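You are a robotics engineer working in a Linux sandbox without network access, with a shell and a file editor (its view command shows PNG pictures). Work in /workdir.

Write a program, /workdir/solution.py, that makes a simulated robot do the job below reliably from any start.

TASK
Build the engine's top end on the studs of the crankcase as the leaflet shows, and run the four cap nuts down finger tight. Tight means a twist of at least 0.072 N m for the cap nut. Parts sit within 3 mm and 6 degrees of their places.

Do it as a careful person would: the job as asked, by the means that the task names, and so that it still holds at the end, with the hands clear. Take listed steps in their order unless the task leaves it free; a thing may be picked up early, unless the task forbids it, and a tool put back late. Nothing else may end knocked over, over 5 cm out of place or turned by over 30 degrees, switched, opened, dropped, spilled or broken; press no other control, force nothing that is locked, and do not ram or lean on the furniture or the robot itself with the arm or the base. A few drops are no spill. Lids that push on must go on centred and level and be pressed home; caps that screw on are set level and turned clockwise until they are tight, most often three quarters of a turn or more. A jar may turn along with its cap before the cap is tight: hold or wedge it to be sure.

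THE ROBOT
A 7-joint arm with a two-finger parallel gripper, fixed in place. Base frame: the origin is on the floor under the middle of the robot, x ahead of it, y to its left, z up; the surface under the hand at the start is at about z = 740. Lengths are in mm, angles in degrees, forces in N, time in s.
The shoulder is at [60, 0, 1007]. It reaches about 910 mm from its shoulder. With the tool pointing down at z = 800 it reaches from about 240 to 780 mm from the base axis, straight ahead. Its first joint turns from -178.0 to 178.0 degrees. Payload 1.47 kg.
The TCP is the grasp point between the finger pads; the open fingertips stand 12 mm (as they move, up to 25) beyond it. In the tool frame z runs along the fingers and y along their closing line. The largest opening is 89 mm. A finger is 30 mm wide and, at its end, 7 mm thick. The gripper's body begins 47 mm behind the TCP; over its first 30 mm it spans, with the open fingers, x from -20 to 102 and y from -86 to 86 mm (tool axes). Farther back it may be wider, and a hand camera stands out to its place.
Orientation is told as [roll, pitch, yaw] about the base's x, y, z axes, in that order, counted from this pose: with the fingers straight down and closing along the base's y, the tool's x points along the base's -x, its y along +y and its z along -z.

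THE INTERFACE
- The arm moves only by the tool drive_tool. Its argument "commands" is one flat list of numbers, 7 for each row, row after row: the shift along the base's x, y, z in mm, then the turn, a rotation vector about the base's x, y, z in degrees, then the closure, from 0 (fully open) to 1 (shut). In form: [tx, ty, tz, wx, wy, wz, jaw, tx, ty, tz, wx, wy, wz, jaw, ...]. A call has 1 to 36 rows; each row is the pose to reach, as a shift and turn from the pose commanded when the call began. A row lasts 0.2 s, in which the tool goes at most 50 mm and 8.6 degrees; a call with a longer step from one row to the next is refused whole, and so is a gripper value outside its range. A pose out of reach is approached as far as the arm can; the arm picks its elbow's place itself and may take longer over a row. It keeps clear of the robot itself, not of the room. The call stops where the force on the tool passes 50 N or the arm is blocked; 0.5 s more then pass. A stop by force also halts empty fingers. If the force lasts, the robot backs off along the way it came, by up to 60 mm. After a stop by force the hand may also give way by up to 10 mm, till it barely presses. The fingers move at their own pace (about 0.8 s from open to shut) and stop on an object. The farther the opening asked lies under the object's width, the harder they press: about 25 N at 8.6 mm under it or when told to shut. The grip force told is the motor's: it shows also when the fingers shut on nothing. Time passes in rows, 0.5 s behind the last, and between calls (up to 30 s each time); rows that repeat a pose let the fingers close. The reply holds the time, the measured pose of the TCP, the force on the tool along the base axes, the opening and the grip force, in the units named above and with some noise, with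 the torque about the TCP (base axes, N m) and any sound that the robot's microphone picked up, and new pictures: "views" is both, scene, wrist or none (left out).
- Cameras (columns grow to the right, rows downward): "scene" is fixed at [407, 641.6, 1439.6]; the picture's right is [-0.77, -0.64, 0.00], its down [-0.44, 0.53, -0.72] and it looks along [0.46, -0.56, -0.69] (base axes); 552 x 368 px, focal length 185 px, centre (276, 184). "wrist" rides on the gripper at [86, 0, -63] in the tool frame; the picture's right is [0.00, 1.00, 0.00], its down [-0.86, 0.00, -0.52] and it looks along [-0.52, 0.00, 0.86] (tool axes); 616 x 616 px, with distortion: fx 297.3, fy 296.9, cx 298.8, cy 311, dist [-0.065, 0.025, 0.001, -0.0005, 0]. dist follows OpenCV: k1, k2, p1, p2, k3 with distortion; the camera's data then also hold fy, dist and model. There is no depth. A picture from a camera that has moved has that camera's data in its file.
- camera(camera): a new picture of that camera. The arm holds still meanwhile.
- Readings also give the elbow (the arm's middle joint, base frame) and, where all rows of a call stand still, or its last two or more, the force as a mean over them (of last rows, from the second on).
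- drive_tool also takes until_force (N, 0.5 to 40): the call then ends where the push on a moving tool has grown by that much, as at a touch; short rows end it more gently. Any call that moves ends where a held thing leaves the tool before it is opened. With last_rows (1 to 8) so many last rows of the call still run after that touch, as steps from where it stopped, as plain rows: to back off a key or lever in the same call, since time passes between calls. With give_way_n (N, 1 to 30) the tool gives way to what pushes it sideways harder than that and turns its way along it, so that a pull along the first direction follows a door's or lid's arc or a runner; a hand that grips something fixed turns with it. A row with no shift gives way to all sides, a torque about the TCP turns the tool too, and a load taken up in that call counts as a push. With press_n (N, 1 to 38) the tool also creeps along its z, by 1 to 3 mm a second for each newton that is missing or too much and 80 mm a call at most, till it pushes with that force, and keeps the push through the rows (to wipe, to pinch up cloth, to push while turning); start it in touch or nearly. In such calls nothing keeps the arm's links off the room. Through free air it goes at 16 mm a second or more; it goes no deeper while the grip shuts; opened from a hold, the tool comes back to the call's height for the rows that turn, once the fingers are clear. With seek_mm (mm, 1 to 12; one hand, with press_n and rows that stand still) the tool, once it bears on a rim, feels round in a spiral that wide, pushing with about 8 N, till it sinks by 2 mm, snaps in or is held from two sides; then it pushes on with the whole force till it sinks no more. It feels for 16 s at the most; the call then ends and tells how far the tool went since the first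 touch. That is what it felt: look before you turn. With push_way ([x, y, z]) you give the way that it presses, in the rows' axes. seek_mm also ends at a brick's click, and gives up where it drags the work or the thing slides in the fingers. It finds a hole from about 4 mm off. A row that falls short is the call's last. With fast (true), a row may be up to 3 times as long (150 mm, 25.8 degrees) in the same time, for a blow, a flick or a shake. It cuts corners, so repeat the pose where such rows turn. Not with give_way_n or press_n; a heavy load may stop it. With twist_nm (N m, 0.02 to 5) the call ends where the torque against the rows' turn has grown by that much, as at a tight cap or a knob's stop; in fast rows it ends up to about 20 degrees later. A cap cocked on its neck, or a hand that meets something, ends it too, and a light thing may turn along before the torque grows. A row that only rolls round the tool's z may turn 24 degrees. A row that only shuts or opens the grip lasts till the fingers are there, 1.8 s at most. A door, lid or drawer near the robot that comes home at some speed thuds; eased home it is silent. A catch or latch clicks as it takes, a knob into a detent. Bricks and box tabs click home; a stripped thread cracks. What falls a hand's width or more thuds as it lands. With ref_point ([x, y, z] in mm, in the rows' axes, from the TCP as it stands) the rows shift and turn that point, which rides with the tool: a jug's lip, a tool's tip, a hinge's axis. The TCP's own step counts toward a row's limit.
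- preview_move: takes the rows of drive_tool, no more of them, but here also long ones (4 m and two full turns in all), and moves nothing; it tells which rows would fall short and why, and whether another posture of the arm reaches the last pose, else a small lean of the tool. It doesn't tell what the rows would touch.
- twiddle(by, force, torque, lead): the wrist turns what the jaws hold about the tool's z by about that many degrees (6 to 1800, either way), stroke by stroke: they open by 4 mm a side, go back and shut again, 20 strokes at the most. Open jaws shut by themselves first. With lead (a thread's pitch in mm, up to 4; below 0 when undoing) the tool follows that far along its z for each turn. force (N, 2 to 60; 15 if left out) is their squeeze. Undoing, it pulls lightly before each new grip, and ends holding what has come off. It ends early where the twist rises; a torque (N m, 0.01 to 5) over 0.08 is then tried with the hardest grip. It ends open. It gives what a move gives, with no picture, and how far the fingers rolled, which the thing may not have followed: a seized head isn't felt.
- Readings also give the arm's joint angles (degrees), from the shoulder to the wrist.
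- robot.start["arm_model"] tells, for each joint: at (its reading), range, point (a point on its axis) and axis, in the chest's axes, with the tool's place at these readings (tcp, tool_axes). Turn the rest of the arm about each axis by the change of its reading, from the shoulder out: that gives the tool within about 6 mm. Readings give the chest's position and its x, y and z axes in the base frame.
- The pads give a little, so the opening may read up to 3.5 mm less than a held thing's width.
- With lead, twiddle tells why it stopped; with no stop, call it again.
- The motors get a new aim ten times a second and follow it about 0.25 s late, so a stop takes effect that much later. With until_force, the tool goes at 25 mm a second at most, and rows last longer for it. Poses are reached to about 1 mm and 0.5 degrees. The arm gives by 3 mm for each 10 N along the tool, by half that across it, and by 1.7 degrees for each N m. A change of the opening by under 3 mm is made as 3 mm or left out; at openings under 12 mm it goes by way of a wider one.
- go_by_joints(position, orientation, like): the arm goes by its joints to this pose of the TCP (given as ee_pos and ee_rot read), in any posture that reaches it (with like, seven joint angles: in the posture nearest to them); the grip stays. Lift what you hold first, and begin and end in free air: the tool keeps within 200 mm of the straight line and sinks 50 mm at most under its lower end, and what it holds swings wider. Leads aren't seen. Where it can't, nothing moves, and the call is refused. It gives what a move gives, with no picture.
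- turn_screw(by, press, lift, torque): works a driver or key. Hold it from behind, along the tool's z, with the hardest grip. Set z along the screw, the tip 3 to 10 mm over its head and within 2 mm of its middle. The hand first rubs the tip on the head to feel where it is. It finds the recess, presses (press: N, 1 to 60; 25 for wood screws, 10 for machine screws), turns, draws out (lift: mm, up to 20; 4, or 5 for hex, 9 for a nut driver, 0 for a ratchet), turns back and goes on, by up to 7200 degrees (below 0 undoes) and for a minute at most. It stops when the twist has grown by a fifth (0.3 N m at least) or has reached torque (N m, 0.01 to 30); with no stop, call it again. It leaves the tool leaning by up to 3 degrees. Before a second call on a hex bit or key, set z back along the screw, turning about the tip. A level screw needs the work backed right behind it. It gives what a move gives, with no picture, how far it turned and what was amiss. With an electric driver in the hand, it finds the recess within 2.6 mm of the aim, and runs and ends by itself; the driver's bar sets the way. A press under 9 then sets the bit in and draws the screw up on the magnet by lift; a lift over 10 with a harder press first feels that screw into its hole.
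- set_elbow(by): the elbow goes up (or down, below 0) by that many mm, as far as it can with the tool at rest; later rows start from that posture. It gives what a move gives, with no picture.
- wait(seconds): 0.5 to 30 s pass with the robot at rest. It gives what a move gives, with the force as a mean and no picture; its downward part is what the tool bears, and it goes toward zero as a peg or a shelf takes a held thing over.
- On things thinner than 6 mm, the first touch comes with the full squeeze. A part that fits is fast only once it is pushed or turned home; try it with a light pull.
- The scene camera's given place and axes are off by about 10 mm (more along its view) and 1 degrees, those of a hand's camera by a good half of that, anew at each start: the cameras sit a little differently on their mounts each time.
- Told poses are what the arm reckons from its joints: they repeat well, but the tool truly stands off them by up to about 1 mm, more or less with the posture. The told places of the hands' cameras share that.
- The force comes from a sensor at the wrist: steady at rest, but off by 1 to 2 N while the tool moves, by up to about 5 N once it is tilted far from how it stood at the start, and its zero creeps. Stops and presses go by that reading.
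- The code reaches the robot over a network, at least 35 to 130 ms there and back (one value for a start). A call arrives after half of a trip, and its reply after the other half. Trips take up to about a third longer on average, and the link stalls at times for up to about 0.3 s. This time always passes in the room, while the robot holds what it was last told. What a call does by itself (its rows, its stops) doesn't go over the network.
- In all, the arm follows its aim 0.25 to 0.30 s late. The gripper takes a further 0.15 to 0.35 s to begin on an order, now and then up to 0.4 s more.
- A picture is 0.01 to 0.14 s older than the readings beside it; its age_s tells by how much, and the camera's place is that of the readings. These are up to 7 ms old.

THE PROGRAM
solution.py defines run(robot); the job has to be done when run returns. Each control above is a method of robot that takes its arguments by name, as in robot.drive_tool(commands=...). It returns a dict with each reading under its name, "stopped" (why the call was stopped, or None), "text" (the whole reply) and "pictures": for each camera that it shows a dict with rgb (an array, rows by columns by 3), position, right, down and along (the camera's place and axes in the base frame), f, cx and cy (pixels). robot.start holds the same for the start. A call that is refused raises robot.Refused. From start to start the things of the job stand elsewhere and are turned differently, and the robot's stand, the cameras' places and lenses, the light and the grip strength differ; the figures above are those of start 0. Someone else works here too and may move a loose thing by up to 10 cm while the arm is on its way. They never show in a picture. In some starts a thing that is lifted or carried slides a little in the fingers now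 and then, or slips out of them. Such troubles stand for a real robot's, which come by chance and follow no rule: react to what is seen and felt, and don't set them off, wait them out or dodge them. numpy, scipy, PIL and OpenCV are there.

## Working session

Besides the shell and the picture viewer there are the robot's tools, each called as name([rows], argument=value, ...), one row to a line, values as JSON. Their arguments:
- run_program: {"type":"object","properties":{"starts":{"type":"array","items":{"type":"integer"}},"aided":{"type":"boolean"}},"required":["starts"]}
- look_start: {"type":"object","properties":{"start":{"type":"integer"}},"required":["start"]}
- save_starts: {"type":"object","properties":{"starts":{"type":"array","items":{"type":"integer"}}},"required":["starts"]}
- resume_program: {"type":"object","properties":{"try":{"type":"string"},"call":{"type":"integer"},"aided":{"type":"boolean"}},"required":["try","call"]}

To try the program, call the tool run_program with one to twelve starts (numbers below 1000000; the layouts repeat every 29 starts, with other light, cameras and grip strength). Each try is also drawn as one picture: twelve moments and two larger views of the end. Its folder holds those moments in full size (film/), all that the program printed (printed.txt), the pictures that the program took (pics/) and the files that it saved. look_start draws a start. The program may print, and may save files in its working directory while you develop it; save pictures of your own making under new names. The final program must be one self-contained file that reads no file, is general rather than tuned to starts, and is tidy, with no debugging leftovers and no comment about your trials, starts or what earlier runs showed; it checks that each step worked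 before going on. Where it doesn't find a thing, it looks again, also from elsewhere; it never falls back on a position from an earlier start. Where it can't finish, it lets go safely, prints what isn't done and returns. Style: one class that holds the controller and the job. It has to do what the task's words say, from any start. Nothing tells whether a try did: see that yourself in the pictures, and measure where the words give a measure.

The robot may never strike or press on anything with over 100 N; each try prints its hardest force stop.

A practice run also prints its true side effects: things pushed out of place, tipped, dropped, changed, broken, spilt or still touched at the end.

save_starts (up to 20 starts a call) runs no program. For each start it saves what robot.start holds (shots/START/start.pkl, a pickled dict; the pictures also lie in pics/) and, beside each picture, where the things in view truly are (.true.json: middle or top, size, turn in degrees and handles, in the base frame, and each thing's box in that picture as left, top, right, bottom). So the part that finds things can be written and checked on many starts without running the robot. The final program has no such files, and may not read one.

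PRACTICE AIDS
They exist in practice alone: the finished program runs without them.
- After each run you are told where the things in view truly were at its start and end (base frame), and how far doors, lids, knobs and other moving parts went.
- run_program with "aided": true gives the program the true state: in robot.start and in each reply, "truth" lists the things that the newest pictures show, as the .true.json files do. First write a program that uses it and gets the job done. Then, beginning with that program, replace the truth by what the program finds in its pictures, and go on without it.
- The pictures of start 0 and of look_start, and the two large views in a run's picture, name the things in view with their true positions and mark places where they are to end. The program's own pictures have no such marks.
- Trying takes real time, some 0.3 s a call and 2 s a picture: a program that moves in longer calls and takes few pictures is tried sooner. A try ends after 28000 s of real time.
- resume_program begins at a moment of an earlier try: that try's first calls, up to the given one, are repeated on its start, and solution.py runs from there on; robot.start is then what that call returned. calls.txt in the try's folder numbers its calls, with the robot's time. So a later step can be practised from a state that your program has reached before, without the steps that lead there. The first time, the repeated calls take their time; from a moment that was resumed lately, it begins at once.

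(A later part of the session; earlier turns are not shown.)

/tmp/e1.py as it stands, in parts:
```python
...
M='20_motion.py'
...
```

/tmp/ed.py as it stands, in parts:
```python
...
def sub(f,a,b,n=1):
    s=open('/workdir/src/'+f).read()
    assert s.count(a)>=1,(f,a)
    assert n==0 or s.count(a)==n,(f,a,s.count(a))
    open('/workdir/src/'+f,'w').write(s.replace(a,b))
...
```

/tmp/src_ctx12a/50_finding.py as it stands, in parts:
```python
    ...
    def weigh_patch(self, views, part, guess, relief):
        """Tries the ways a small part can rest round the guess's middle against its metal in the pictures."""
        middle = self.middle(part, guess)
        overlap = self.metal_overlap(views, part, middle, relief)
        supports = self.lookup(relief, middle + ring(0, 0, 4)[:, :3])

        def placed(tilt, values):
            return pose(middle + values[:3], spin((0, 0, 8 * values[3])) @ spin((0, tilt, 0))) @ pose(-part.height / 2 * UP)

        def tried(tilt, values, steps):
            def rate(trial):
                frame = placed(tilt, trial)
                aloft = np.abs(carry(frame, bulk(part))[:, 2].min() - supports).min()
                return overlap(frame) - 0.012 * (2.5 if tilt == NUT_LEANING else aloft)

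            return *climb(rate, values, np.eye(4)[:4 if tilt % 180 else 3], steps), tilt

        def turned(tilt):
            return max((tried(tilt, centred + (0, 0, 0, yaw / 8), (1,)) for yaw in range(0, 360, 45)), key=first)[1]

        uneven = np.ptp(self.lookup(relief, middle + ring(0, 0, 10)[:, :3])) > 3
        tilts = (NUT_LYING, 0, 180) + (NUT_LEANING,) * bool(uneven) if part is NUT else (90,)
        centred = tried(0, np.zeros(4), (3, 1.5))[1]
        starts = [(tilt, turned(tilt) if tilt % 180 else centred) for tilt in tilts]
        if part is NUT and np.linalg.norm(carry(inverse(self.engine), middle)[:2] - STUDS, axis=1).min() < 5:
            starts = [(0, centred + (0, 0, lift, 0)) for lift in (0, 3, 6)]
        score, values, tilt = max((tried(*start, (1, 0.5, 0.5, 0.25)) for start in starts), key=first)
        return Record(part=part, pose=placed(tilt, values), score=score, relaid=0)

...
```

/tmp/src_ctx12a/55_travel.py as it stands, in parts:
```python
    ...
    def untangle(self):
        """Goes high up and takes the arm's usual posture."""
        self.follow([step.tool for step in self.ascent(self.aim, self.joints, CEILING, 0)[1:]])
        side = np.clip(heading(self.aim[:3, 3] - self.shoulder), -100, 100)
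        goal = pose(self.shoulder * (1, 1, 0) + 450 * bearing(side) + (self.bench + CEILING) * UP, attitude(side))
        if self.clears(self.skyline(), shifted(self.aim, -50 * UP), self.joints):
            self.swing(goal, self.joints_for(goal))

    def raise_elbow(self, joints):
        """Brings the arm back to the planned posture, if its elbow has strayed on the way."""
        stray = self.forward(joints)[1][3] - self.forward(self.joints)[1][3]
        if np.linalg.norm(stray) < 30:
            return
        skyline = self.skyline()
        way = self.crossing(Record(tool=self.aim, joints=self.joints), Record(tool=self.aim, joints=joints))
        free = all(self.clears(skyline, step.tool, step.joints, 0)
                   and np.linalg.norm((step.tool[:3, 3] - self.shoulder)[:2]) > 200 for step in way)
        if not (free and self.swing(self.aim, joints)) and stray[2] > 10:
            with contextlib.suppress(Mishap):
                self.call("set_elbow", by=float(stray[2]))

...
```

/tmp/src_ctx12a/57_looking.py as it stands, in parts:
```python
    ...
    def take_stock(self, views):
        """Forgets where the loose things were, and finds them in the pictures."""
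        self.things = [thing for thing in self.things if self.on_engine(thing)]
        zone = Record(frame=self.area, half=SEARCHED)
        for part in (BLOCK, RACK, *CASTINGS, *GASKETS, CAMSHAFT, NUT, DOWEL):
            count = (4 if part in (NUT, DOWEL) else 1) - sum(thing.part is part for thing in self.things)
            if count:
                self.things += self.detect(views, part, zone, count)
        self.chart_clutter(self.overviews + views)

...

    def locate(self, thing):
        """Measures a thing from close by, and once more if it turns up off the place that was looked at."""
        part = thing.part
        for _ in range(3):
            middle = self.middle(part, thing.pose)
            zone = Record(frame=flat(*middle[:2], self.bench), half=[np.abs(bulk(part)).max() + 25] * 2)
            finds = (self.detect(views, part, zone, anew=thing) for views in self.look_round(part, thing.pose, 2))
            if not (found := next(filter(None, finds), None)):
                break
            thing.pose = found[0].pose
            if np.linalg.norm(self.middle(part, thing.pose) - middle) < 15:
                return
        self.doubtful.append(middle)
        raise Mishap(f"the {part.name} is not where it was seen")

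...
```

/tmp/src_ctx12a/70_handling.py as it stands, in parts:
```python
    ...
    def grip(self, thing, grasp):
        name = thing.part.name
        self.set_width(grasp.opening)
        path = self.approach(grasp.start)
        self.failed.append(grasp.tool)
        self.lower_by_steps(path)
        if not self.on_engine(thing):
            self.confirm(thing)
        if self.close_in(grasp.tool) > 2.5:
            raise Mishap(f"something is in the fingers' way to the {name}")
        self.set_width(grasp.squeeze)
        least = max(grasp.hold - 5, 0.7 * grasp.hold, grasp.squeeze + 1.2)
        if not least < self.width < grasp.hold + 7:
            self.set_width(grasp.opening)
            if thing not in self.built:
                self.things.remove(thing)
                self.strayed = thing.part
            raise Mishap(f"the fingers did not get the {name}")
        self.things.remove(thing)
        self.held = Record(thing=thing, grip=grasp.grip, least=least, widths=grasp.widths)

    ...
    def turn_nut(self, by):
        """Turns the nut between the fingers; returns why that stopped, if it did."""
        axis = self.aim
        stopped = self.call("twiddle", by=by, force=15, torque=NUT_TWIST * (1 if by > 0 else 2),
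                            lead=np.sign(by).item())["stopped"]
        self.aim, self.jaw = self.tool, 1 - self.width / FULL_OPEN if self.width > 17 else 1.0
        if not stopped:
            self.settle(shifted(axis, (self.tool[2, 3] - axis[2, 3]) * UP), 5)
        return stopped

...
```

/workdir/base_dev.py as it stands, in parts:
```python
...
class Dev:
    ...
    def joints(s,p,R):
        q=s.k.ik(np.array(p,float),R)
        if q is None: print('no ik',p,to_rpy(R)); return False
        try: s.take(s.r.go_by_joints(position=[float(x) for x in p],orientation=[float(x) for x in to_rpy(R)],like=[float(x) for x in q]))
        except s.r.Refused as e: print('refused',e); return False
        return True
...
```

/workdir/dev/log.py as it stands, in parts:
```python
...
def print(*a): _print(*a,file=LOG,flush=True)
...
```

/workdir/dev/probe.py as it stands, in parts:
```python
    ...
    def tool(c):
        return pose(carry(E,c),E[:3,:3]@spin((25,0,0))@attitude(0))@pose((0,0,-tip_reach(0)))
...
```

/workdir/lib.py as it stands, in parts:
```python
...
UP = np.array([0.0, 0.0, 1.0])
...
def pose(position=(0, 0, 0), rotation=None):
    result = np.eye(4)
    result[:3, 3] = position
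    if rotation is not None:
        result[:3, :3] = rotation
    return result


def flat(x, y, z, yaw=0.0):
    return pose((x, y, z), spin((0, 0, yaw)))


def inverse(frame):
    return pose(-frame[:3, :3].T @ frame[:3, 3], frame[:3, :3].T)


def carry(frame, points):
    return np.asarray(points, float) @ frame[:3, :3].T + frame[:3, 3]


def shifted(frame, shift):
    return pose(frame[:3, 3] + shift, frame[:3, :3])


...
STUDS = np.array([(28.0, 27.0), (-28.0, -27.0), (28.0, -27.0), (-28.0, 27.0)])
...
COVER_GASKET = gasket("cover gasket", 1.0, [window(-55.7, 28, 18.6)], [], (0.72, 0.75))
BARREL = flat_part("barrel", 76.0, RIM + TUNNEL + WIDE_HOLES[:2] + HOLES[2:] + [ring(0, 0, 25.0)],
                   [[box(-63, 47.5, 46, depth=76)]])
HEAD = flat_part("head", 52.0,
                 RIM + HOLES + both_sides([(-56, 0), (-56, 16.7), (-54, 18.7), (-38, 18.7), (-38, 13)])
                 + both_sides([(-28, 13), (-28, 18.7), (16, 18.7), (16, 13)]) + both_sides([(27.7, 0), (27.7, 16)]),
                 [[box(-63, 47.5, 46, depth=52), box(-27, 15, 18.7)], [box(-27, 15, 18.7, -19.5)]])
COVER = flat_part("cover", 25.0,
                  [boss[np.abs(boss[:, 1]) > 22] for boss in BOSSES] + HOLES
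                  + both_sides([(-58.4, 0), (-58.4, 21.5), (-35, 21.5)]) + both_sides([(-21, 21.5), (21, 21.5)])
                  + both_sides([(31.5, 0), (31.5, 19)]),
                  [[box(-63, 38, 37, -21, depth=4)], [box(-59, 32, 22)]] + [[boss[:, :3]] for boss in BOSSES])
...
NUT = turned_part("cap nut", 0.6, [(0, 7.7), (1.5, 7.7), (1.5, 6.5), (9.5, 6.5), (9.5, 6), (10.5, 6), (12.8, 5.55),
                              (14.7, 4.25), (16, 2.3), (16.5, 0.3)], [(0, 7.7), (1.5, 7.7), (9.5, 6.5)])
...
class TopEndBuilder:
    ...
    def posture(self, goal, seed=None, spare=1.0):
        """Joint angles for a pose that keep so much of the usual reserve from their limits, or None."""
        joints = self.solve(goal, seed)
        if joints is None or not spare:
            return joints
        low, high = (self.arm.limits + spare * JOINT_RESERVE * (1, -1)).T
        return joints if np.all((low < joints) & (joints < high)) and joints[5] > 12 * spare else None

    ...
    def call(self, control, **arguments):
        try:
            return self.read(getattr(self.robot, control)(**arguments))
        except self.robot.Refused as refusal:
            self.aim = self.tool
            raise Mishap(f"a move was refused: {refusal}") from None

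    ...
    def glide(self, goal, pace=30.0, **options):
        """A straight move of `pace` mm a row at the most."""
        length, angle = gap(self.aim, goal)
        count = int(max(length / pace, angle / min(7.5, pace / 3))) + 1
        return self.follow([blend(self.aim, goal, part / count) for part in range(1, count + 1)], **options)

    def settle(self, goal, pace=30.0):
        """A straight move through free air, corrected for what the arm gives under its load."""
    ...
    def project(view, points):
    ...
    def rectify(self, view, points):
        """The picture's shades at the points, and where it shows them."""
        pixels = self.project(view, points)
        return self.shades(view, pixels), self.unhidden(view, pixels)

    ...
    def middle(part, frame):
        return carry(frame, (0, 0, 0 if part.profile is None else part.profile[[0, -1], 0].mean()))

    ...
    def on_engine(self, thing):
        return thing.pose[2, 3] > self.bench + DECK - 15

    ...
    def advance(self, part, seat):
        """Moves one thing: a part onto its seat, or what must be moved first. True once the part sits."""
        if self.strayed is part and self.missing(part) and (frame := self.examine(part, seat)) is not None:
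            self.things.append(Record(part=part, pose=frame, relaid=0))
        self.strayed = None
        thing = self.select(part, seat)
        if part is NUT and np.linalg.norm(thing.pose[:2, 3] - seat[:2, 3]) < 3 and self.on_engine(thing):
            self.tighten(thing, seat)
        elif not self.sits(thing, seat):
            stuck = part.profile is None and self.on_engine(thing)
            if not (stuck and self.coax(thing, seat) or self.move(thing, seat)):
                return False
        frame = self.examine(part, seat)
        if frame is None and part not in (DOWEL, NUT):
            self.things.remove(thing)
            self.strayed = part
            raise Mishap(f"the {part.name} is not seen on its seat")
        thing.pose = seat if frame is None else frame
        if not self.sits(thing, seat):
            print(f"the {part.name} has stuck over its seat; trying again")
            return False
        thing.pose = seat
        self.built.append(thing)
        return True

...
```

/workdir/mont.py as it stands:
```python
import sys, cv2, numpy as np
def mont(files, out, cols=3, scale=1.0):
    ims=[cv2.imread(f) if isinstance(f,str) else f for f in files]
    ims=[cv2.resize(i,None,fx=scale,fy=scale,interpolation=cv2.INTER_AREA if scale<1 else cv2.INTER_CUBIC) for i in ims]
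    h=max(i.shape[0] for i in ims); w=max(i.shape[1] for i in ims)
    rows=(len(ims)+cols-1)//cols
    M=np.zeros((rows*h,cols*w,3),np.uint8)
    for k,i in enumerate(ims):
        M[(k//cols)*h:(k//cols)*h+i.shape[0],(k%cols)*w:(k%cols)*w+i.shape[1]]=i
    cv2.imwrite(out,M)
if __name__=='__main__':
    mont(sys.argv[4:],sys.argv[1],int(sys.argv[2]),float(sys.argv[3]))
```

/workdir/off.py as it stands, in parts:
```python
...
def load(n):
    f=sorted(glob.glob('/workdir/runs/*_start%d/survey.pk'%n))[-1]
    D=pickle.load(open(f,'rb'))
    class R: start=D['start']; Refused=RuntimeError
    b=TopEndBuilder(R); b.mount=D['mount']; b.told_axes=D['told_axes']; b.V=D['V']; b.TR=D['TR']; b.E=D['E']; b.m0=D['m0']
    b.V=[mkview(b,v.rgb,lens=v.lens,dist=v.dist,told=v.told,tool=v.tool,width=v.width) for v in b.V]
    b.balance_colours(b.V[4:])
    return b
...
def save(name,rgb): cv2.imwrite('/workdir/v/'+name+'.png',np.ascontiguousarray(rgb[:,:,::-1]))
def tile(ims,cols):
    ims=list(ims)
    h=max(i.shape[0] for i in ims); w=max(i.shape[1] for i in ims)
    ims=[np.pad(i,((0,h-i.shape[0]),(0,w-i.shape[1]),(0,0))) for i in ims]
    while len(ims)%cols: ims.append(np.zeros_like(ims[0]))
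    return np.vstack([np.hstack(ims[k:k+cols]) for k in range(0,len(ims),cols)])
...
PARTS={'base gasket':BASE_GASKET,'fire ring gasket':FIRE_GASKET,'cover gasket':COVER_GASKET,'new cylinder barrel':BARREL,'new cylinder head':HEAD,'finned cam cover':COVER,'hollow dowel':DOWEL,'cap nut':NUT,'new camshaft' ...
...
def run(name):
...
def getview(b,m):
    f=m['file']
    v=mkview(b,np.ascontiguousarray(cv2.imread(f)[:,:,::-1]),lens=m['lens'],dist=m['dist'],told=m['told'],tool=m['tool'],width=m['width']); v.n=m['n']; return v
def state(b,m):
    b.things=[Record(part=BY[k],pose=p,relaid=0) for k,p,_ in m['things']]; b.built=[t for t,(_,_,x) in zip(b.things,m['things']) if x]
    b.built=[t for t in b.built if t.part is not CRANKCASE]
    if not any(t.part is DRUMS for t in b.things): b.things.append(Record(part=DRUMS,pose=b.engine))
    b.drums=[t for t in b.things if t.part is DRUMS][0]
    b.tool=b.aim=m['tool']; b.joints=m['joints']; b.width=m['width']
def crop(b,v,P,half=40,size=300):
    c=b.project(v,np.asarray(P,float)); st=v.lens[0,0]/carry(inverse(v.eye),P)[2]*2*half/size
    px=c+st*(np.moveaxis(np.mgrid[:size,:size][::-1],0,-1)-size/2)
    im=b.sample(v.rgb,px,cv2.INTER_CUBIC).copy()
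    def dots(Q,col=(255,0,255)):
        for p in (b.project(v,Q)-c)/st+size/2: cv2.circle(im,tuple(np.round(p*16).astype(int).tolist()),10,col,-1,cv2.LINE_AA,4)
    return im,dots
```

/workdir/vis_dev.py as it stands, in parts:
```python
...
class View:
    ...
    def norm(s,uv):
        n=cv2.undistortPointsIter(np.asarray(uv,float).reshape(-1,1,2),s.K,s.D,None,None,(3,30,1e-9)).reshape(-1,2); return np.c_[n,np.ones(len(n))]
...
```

View /workdir/v/a.png

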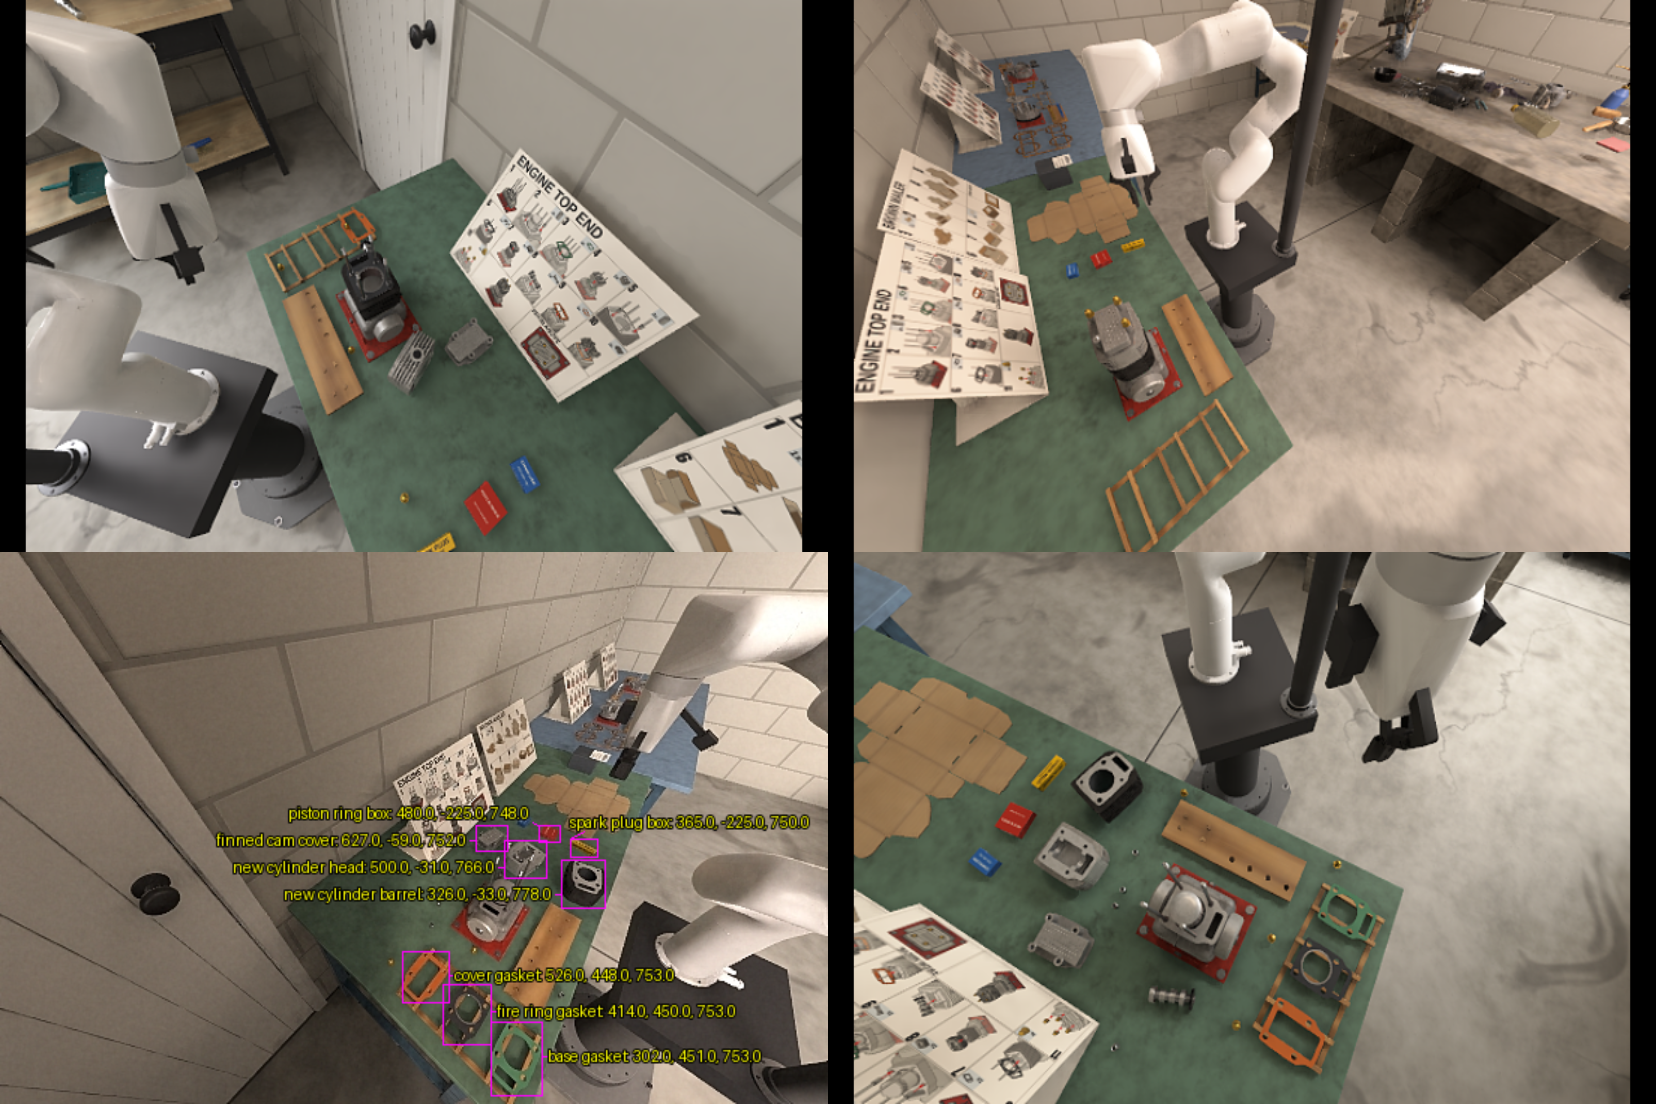

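```bash
cd /workdir; python3 - <<'E'
import sys; sys.path.insert(0,'/workdir')
from off import *
import json
ims=[]
for n in ('054_start185','054_start172','054_start193','054_start177'):
    f=sorted(glob.glob('runs/%s/pics/*scene.json'%n))[0]; d=json.load(open(f)); im=cv2.resize(cv2.imread(f[:-4]+'png')[:,:,::-1],None,fx=1.5,fy=1.5).copy()
    R=np.array([d['right'],d['down'],d['along']])
    def pr(P):
        l=R@(np.array(P,float)-d['position']); return tuple(np.int32(1.5*(l[:2]/l[2]*d['f']+(d['cx'],d['cy']))).tolist())
    for x in range(-200,101,50):
        for y in range(-200,201,50): cv2.circle(im,pr((x,y,740)),2,(255,0,0) if x==0 or y==0 else (0,255,255),-1)
    for z in range(740,1500,20): cv2.circle(im,pr((-100,130,z)),1,(255,0,255),-1)
    ims.append(im)
save('a',tile(ims,2))
E
```

```text
(no output)
```

View /workdir/v/a.png

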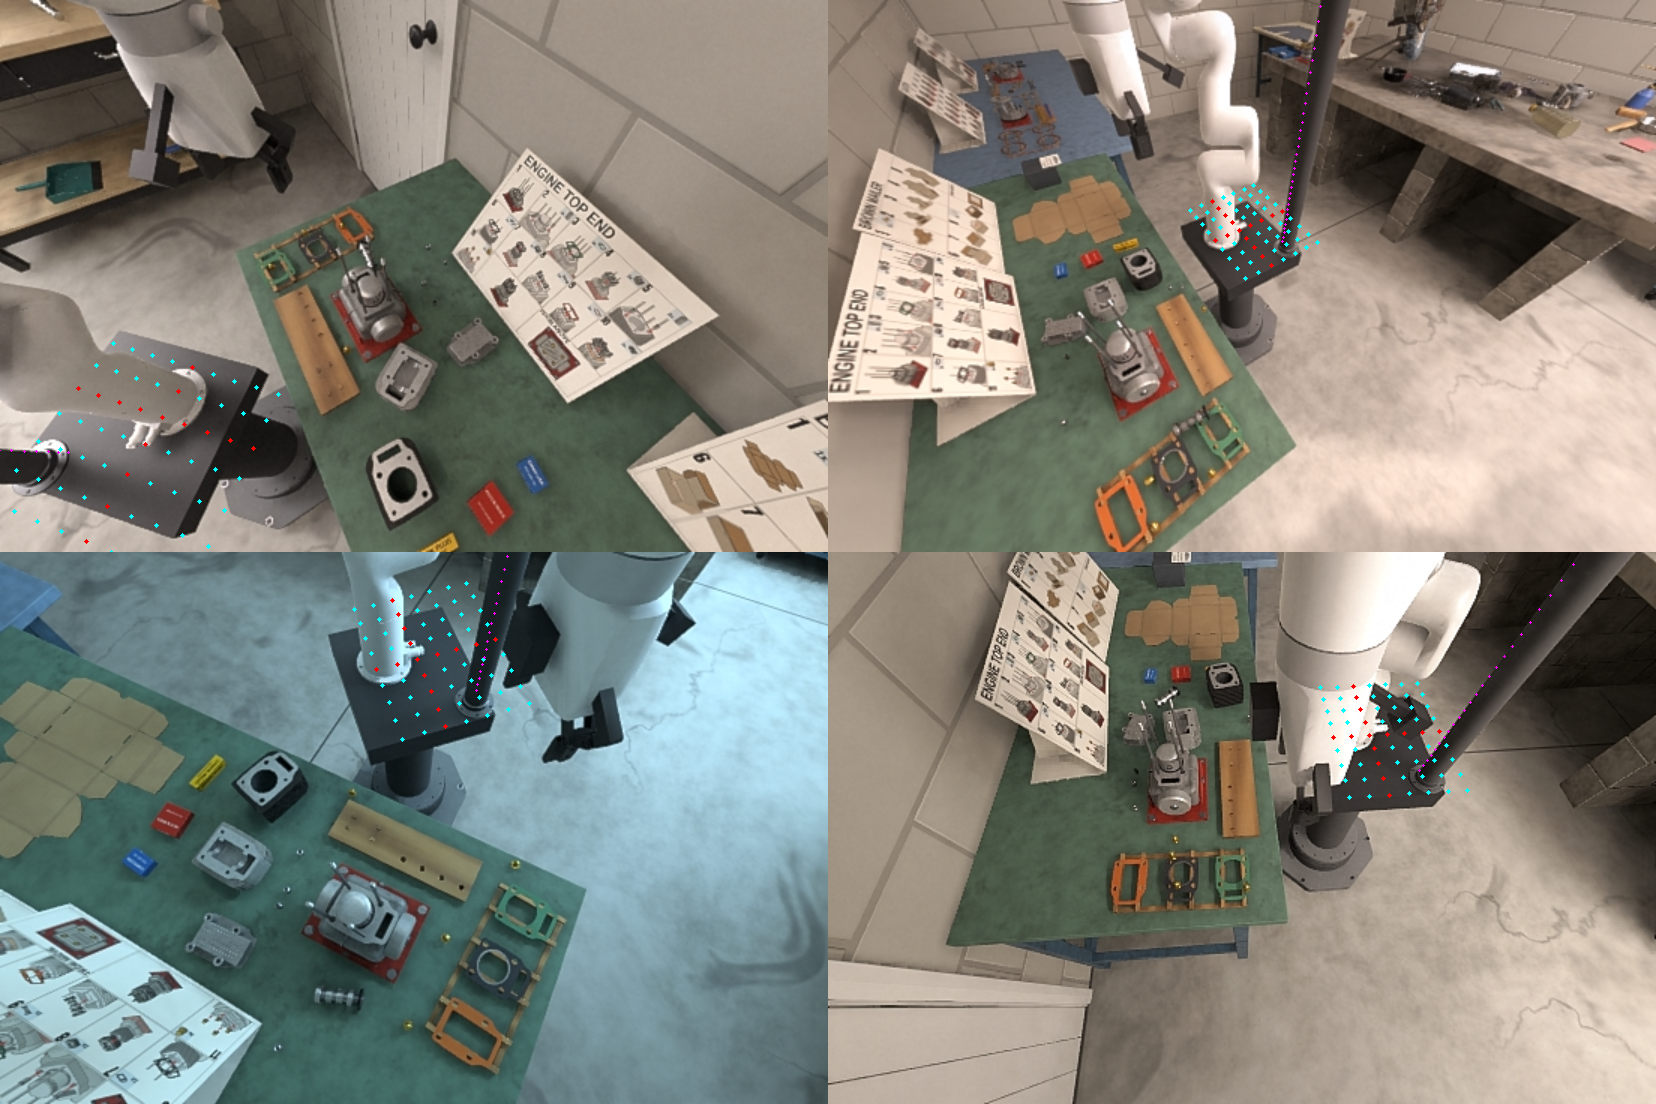

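```bash
cd /workdir; cat > /tmp/a2.py <<'E'
import sys; sys.path.insert(0,'/workdir')
from off import *
b=run('054_start172')
ims=[]
for lo,hi in ((840,868),(1190,1235)):
    L=[m for m in b.M if lo<m['n']<hi and m['tag']=='scan']
    nxt=[m for m in b.M if m['n']>hi][0]
    state(b,nxt)
    ph=[t for t in b.things if t.part is NUT and t not in b.built and b.on_engine(t)]
    if not ph:
        state(b,b.M[-1]); ph=[t for t in b.things if t.part is NUT and t not in b.built and b.on_engine(t)]
    print([ (carry(inverse(b.engine),b.middle(NUT,t.pose)).round(),t in b.built) for t in b.things if t.part is NUT])
    P=b.middle(NUT,ph[0].pose) if lo>1000 else np.array([530,274,965.])
    V=[getview(b,m) for m in L]
    V=[v for v in V if b.rectify(v,P[None])[1][0]]
    for v in V[:5]:
        im,dots=crop(b,v,P,80,300); dots(P[None]); ims.append(im)
    while len(ims)%5: ims.append(ims[0]*0)
save('a',tile(ims,5))
E
python3 /tmp/a2.py
```

```text
[(array([ 28.,  27., 153.]), True), (array([-28., -27., 153.]), True), (array([ 28., -27., 153.]), True), (array([ 32.,   9., 135.]), False)]
[(array([ 28.,  27., 153.]), True), (array([-28., -27., 153.]), True), (array([ 28., -27., 153.]), True), (array([ 32.,   9., 135.]), False)]
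```

View /workdir/v/a.png

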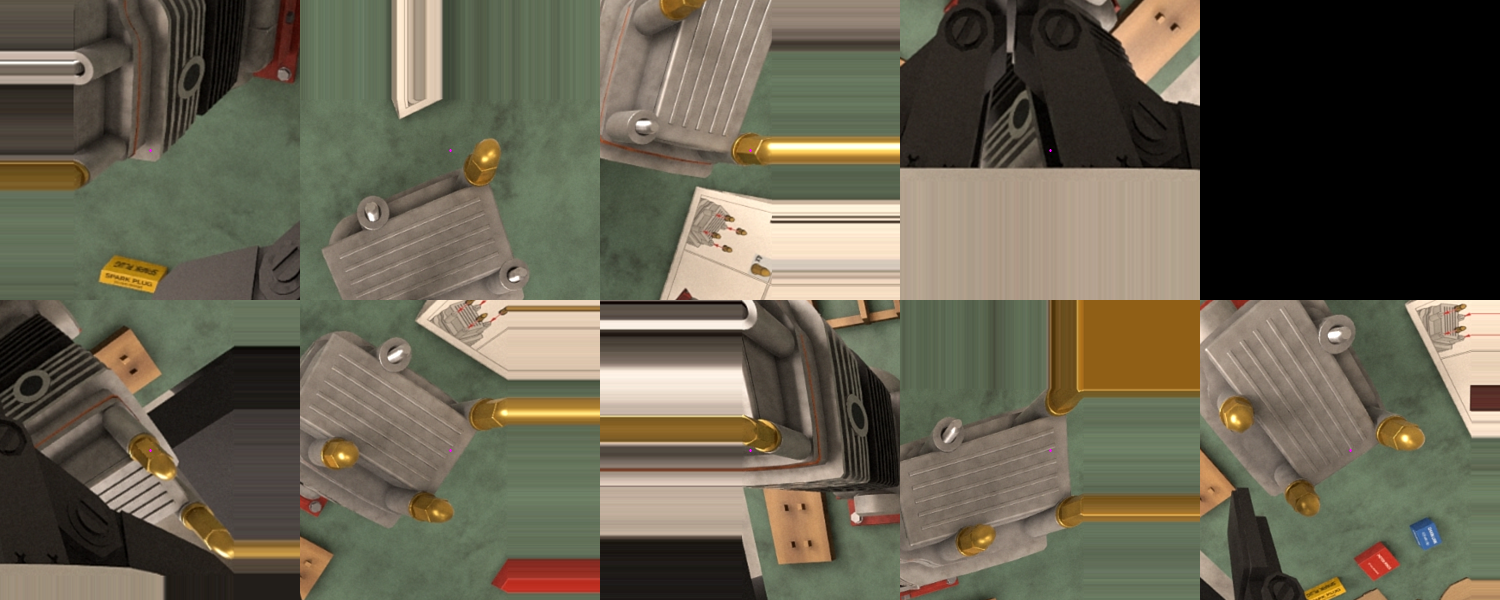

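```bash
cd /workdir; for f in $(grep -l "gasket has left\|barrel has left\|head has left\|cover has left" runs/*/log.txt); do echo "$f: $(grep -v '^ *[0-9#]' $f | cut -c1-50 | sed 's/; trying again//' | uniq -c | awk '{$1=$1};1' | tr '\n' '|' | cut -c1-330)"; grep -B1 "gasket has left\|barrel has left\|head has left\|cover has left" $f | grep '#' | cut -c1-32; done; ls -d runs/*/ | wc -l
```

```text
runs/028_start0/log.txt: 1 the barrel has left the fingers|1 the cap nut has left the fingers|1 The top end is built and its four cap nuts are tig|1 real 2751 cpu 137|
      #187 drive z849.8 F[-0.2, 
runs/033_start1/log.txt: 1 the fingers did not get the barrel|1 the head has left the fingers|2 the cap nut has left the fingers|2 the fingertips do not find the top of the cap nut;|1 the cap nut is not where it was seen|2 the fingertips do not find the top of the cap nut;|1 no cap nut is in sight|1 the fingertips do not find the top of the cap nut;|1 n
      #452 drive z827.0 F[-0.2, 
runs/033_start8/log.txt: 1 the fire ring gasket has left the fingers; trying|1 the fire ring gasket has stuck over its seat; tryi|11 the fire ring gasket can't be got at|1 Stopped: the fire ring gasket can't be got at. Not|1 real 1708 cpu 257 MB 348|
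      #340 drive z797.6 F[0.0, 0
runs/036_start12/log.txt: 1 Traceback (most recent call last):|1 File "solution.py", line 2072, in run|1 b.move(t); b.locate(t)|1 ~~~~~~^^^|1 File "solution.py", line 1835, in move|1 self.take(thing, grasp)|1 ~~~~~~~~~^^^^^^^^^^^^^^|1 File "solution.py", line 2009, in take|1 super().take(t,g); s.say(' held w%.1f'%s.widt|1 ~~~~~~~~~~~~^^^^^|1 File "soluti
runs/042_start89/log.txt: 2 the base gasket has stuck over its seat; trying ag|1 the fire ring gasket has stuck over its seat; tryi|1 the head has left the fingers|1 the cap nut has left the fingers|5 the arm fell short of its way|1 the cap nut has left the fingers|2 the cap nut has been moved|1 the fingertips do not find the top of the cap nut;|1 the fi
      #412 drive z1020.8 F[-0.9,
runs/042_start90/log.txt: 1 the cap nut has been moved|1 the base gasket has left the fingers|14 the barrel has stuck over its seat|1 Stopped: the part does not come to sit. Not fitted|1 real 1243 cpu 138 MB 348|
      #240 drive z985.2 F[0.1, 0
runs/044_start118/log.txt: 1 the dowel has been moved|1 the dowel has stuck over its seat|1 the dowel has left the fingers|1 the cover gasket has left the fingers; trying agai|1 The top end is built and its four cap nuts are tig|1 real 2647 cpu 249 MB 347|
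runs/044_start125/log.txt: 1 the dowel has left the fingers|1 no barrel is in sight|1 the fire ring gasket has stuck over its seat; tryi|1 the camshaft is not where it was seen; trying agai|1 the cover gasket has left the fingers; trying agai|13 the cover gasket can't be got at|1 Stopped: the cover gasket can't be got at. Not fit|1 real 2254 cpu 333 MB 35
      #598 drive z1041.1 F[-0.3,
runs/044_start130/log.txt: 1 the dowel has stuck over its seat|1 the fire ring gasket has left the fingers; trying|1 the fire ring gasket has stuck over its seat; tryi|1 the cover has left the fingers|1 The top end is built and its four cap nuts are tig|1 real 2668 cpu 166 MB 346|
      #352 drive z901.4 F[-0.4, 
      #584 drive z1052.2 F[-1.0,
runs/044_start133/log.txt: 1 the dowel has left the fingers|1 there is no place to set the barrel down; trying a|1 the barrel has left the fingers|12 no barrel is in sight|1 Stopped: no barrel is in sight. Not fitted: barrel|1 real 2445 cpu 684 MB 378|
      #326 drive z1013.6 F[0.6, 
runs/050_start25/log.txt: 1 the head has left the fingers|1 The top end is built and its four cap nuts are tig|1 real 1915 cpu 119 MB 348|
      #401 drive z1075.3 F[-0.1,
runs/050_start28/log.txt: 1 the base gasket has left the fingers|2 the cover has left the fingers|1 the cap nut has left the fingers|1 The top end is built and its four cap nuts are tig|1 real 2118 cpu 169 MB 356|
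      #178 drive z821.8 F[0.6, 0
      #567 drive z896.0 F[0.3, -
      #624 drive z796.7 F[0.2, 0
runs/054_start171/log.txt: 1 the dowel has left the fingers|1 the fire ring gasket has left the fingers; trying|1 the cap nut may have been moved|1 the cap nut has left the fingers|1 The top end is built and its four cap nuts are tig|1 real 2929 cpu 267 MB 379|
      #545 drive z795.0 F[0.2, -
runs/054_start172/log.txt: 1 the barrel has left the fingers|1 the cover has left the fingers|1 the cap nut has left the fingers|1 the fingers did not get the cap nut|1 the cap nut has left the fingers|3 no cap nut is in sight|11 the cap nut can't be got at|1 Stopped: the cap nut can't be got at. Not fitted:|1 real 2982 cpu 333 MB 356|
      #257 drive z848.9 F[0.3, 0
      #593 drive z1045.9 F[0.4, 
runs/054_start185/log.txt: 1 the dowel is not where it was seen|1 the dowel has left the fingers|1 the head has left the fingers|12 no head is in sight|1 the arm did not get where it was sent: stopped in|1 Stopped: the arm did not get where it was sent: st|1 real 2089 cpu 430 MB 387|
      #493 drive z1078.1 F[0.0, 
144
```

```bash
cd /workdir; cat > /tmp/a3.py <<'E'
import sys; sys.path.insert(0,'/workdir')
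from off import *
ims=[]
for name,P,lo in (('044_start125',COVER_GASKET,598),('044_start133',BARREL,326),('054_start185',HEAD,493)):
    b=run(name)
    L=[m for m in b.M if m['n']>lo and m['tag']=='scan'][:12]
    T=[t for m in L for t in m['truth'] if PARTS.get(t['name']) is P]
    c=np.array(T[0]['centre'],float) if T else np.array([239,-451,786.])
    print(name,T[:1],carry(inverse(b.area),c))
    V=[getview(b,m) for m in L]
    V=sorted([v for v in V if b.rectify(v,c[None])[1][0]],key=lambda v:np.linalg.norm(b.project(v,c)-(308,250)))
    for v in V[:4]:
        im,dots=crop(b,v,c,110,380); ims.append(im)
save('a',tile(ims,4))
E
python3 /tmp/a3.py
```

```text
044_start125 [{'name': 'cover gasket', 'centre': [214.0, 665.0, 748.0], 'size': [101.0, 74.0, 1.0], 'yaw': -40.0, 'tilt': 6, 'foot_top_z': [742.0, 754.0]}] [-211.22   46.85    8.  ]
044_start133 [{'name': 'new cylinder barrel', 'centre': [472.0, 135.0, 799.0], 'size': [110.0, 92.0, 76.0], 'yaw': 138.0, 'tilt': 90, 'foot_top_z': [752.0, 846.0]}] [ -58.03 -150.47   59.  ]
054_start185 [] [156.22  -1.51  46.  ]
```

View /workdir/v/a.png

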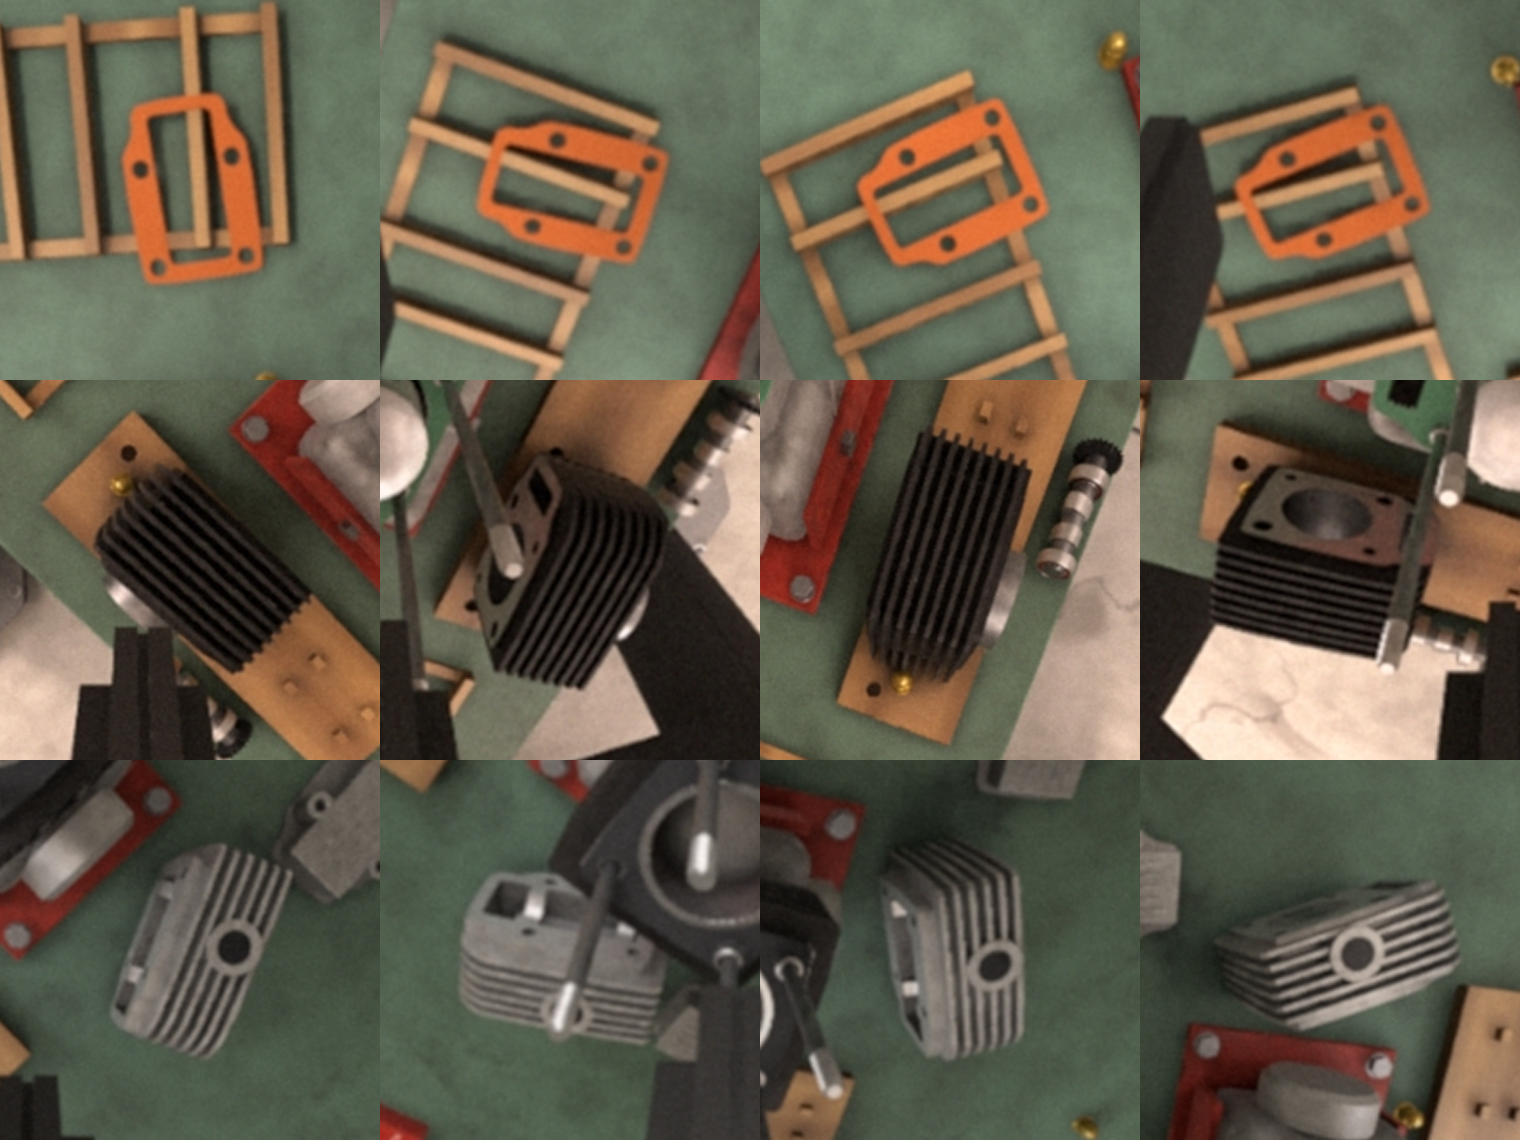

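```bash
cd /workdir
python3 - <<'E'
import sys; sys.path.insert(0,'/tmp')
from ed import *
sub('70_handling.py','''        axis = self.aim
        stopped = self.call(''','''        axis, wrist = self.aim, self.joints[6]
        stopped = self.call(''')
sub('70_handling.py','''            self.settle(shifted(axis, (self.tool[2, 3] - axis[2, 3]) * UP), 5)
''','''            self.glide(self.aim @ flat(0, 0, 0, (wrist - self.joints[6]) / 2), 15)
            self.settle(shifted(axis, (self.tool[2, 3] - axis[2, 3]) * UP), 15)
''')
sub('55_travel.py','''self.shoulder)[:2]) > 200 for step in way)''','''self.shoulder)[:2]) > 290 for step in way)''')
sub('55_travel.py','''        """Goes high up and takes the arm's usual posture."""
''','''        """Goes high up and takes the arm's usual posture."""
        if abs(self.joints[6]) > 170:
            self.glide(self.aim @ flat(0, 0, 0, -15 * np.sign(self.joints[6])), 15)
''')
sub('57_looking.py','''        self.things = [thing for thing in self.things if self.on_engine(thing)]
''','''        self.things = [thing for thing in self.things if self.stays_put(thing)]
''')
sub('57_looking.py','''    def locate(self, thing):''','''    def stays_put(self, thing):
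        """Whether a thing is on the engine for certain; the fitted nuts can feign another one between them."""
        return self.on_engine(thing) and (thing.part is not NUT or self.on_stud(thing.pose[:3, 3]))

    def on_stud(self, point):
        return np.linalg.norm(carry(inverse(self.engine), point)[:2] - STUDS, axis=1).min() < 5

    def locate(self, thing):''')
sub('50_finding.py','''np.linalg.norm(carry(inverse(self.engine), middle)[:2] - STUDS, axis=1).min() < 5''','''self.on_stud(middle)''')
sub('80_job.py','''        if not self.on_engine(thing):
            self.locate(thing)''','''        if not self.stays_put(thing):
            self.locate(thing)''')
E
./mk.sh log.py
cat > /tmp/a4.py <<'E'
import sys; sys.path.insert(0,'/workdir')
from off import *
ims=[]
for name in ('054_start177','054_start166'):
  b=run(name)
  for P in (BARREL,HEAD,COVER):
    L=[m for m in b.M if m['tag']=='locate' and m['info'][0]==P.name]
    C=[m for m in b.M if m['tag']=='confirm' and m['info'][0]==P.name]
    F=C[0]['info'][1]
    for m in L[:2]:
        v=getview(b,m); im,dots=crop(b,v,carry(F,(-8,0,-P.height/2)),80,400); ims.append(im)
save('a',tile(ims,4))
E
python3 /tmp/a4.py
```

```text
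(no output)
```

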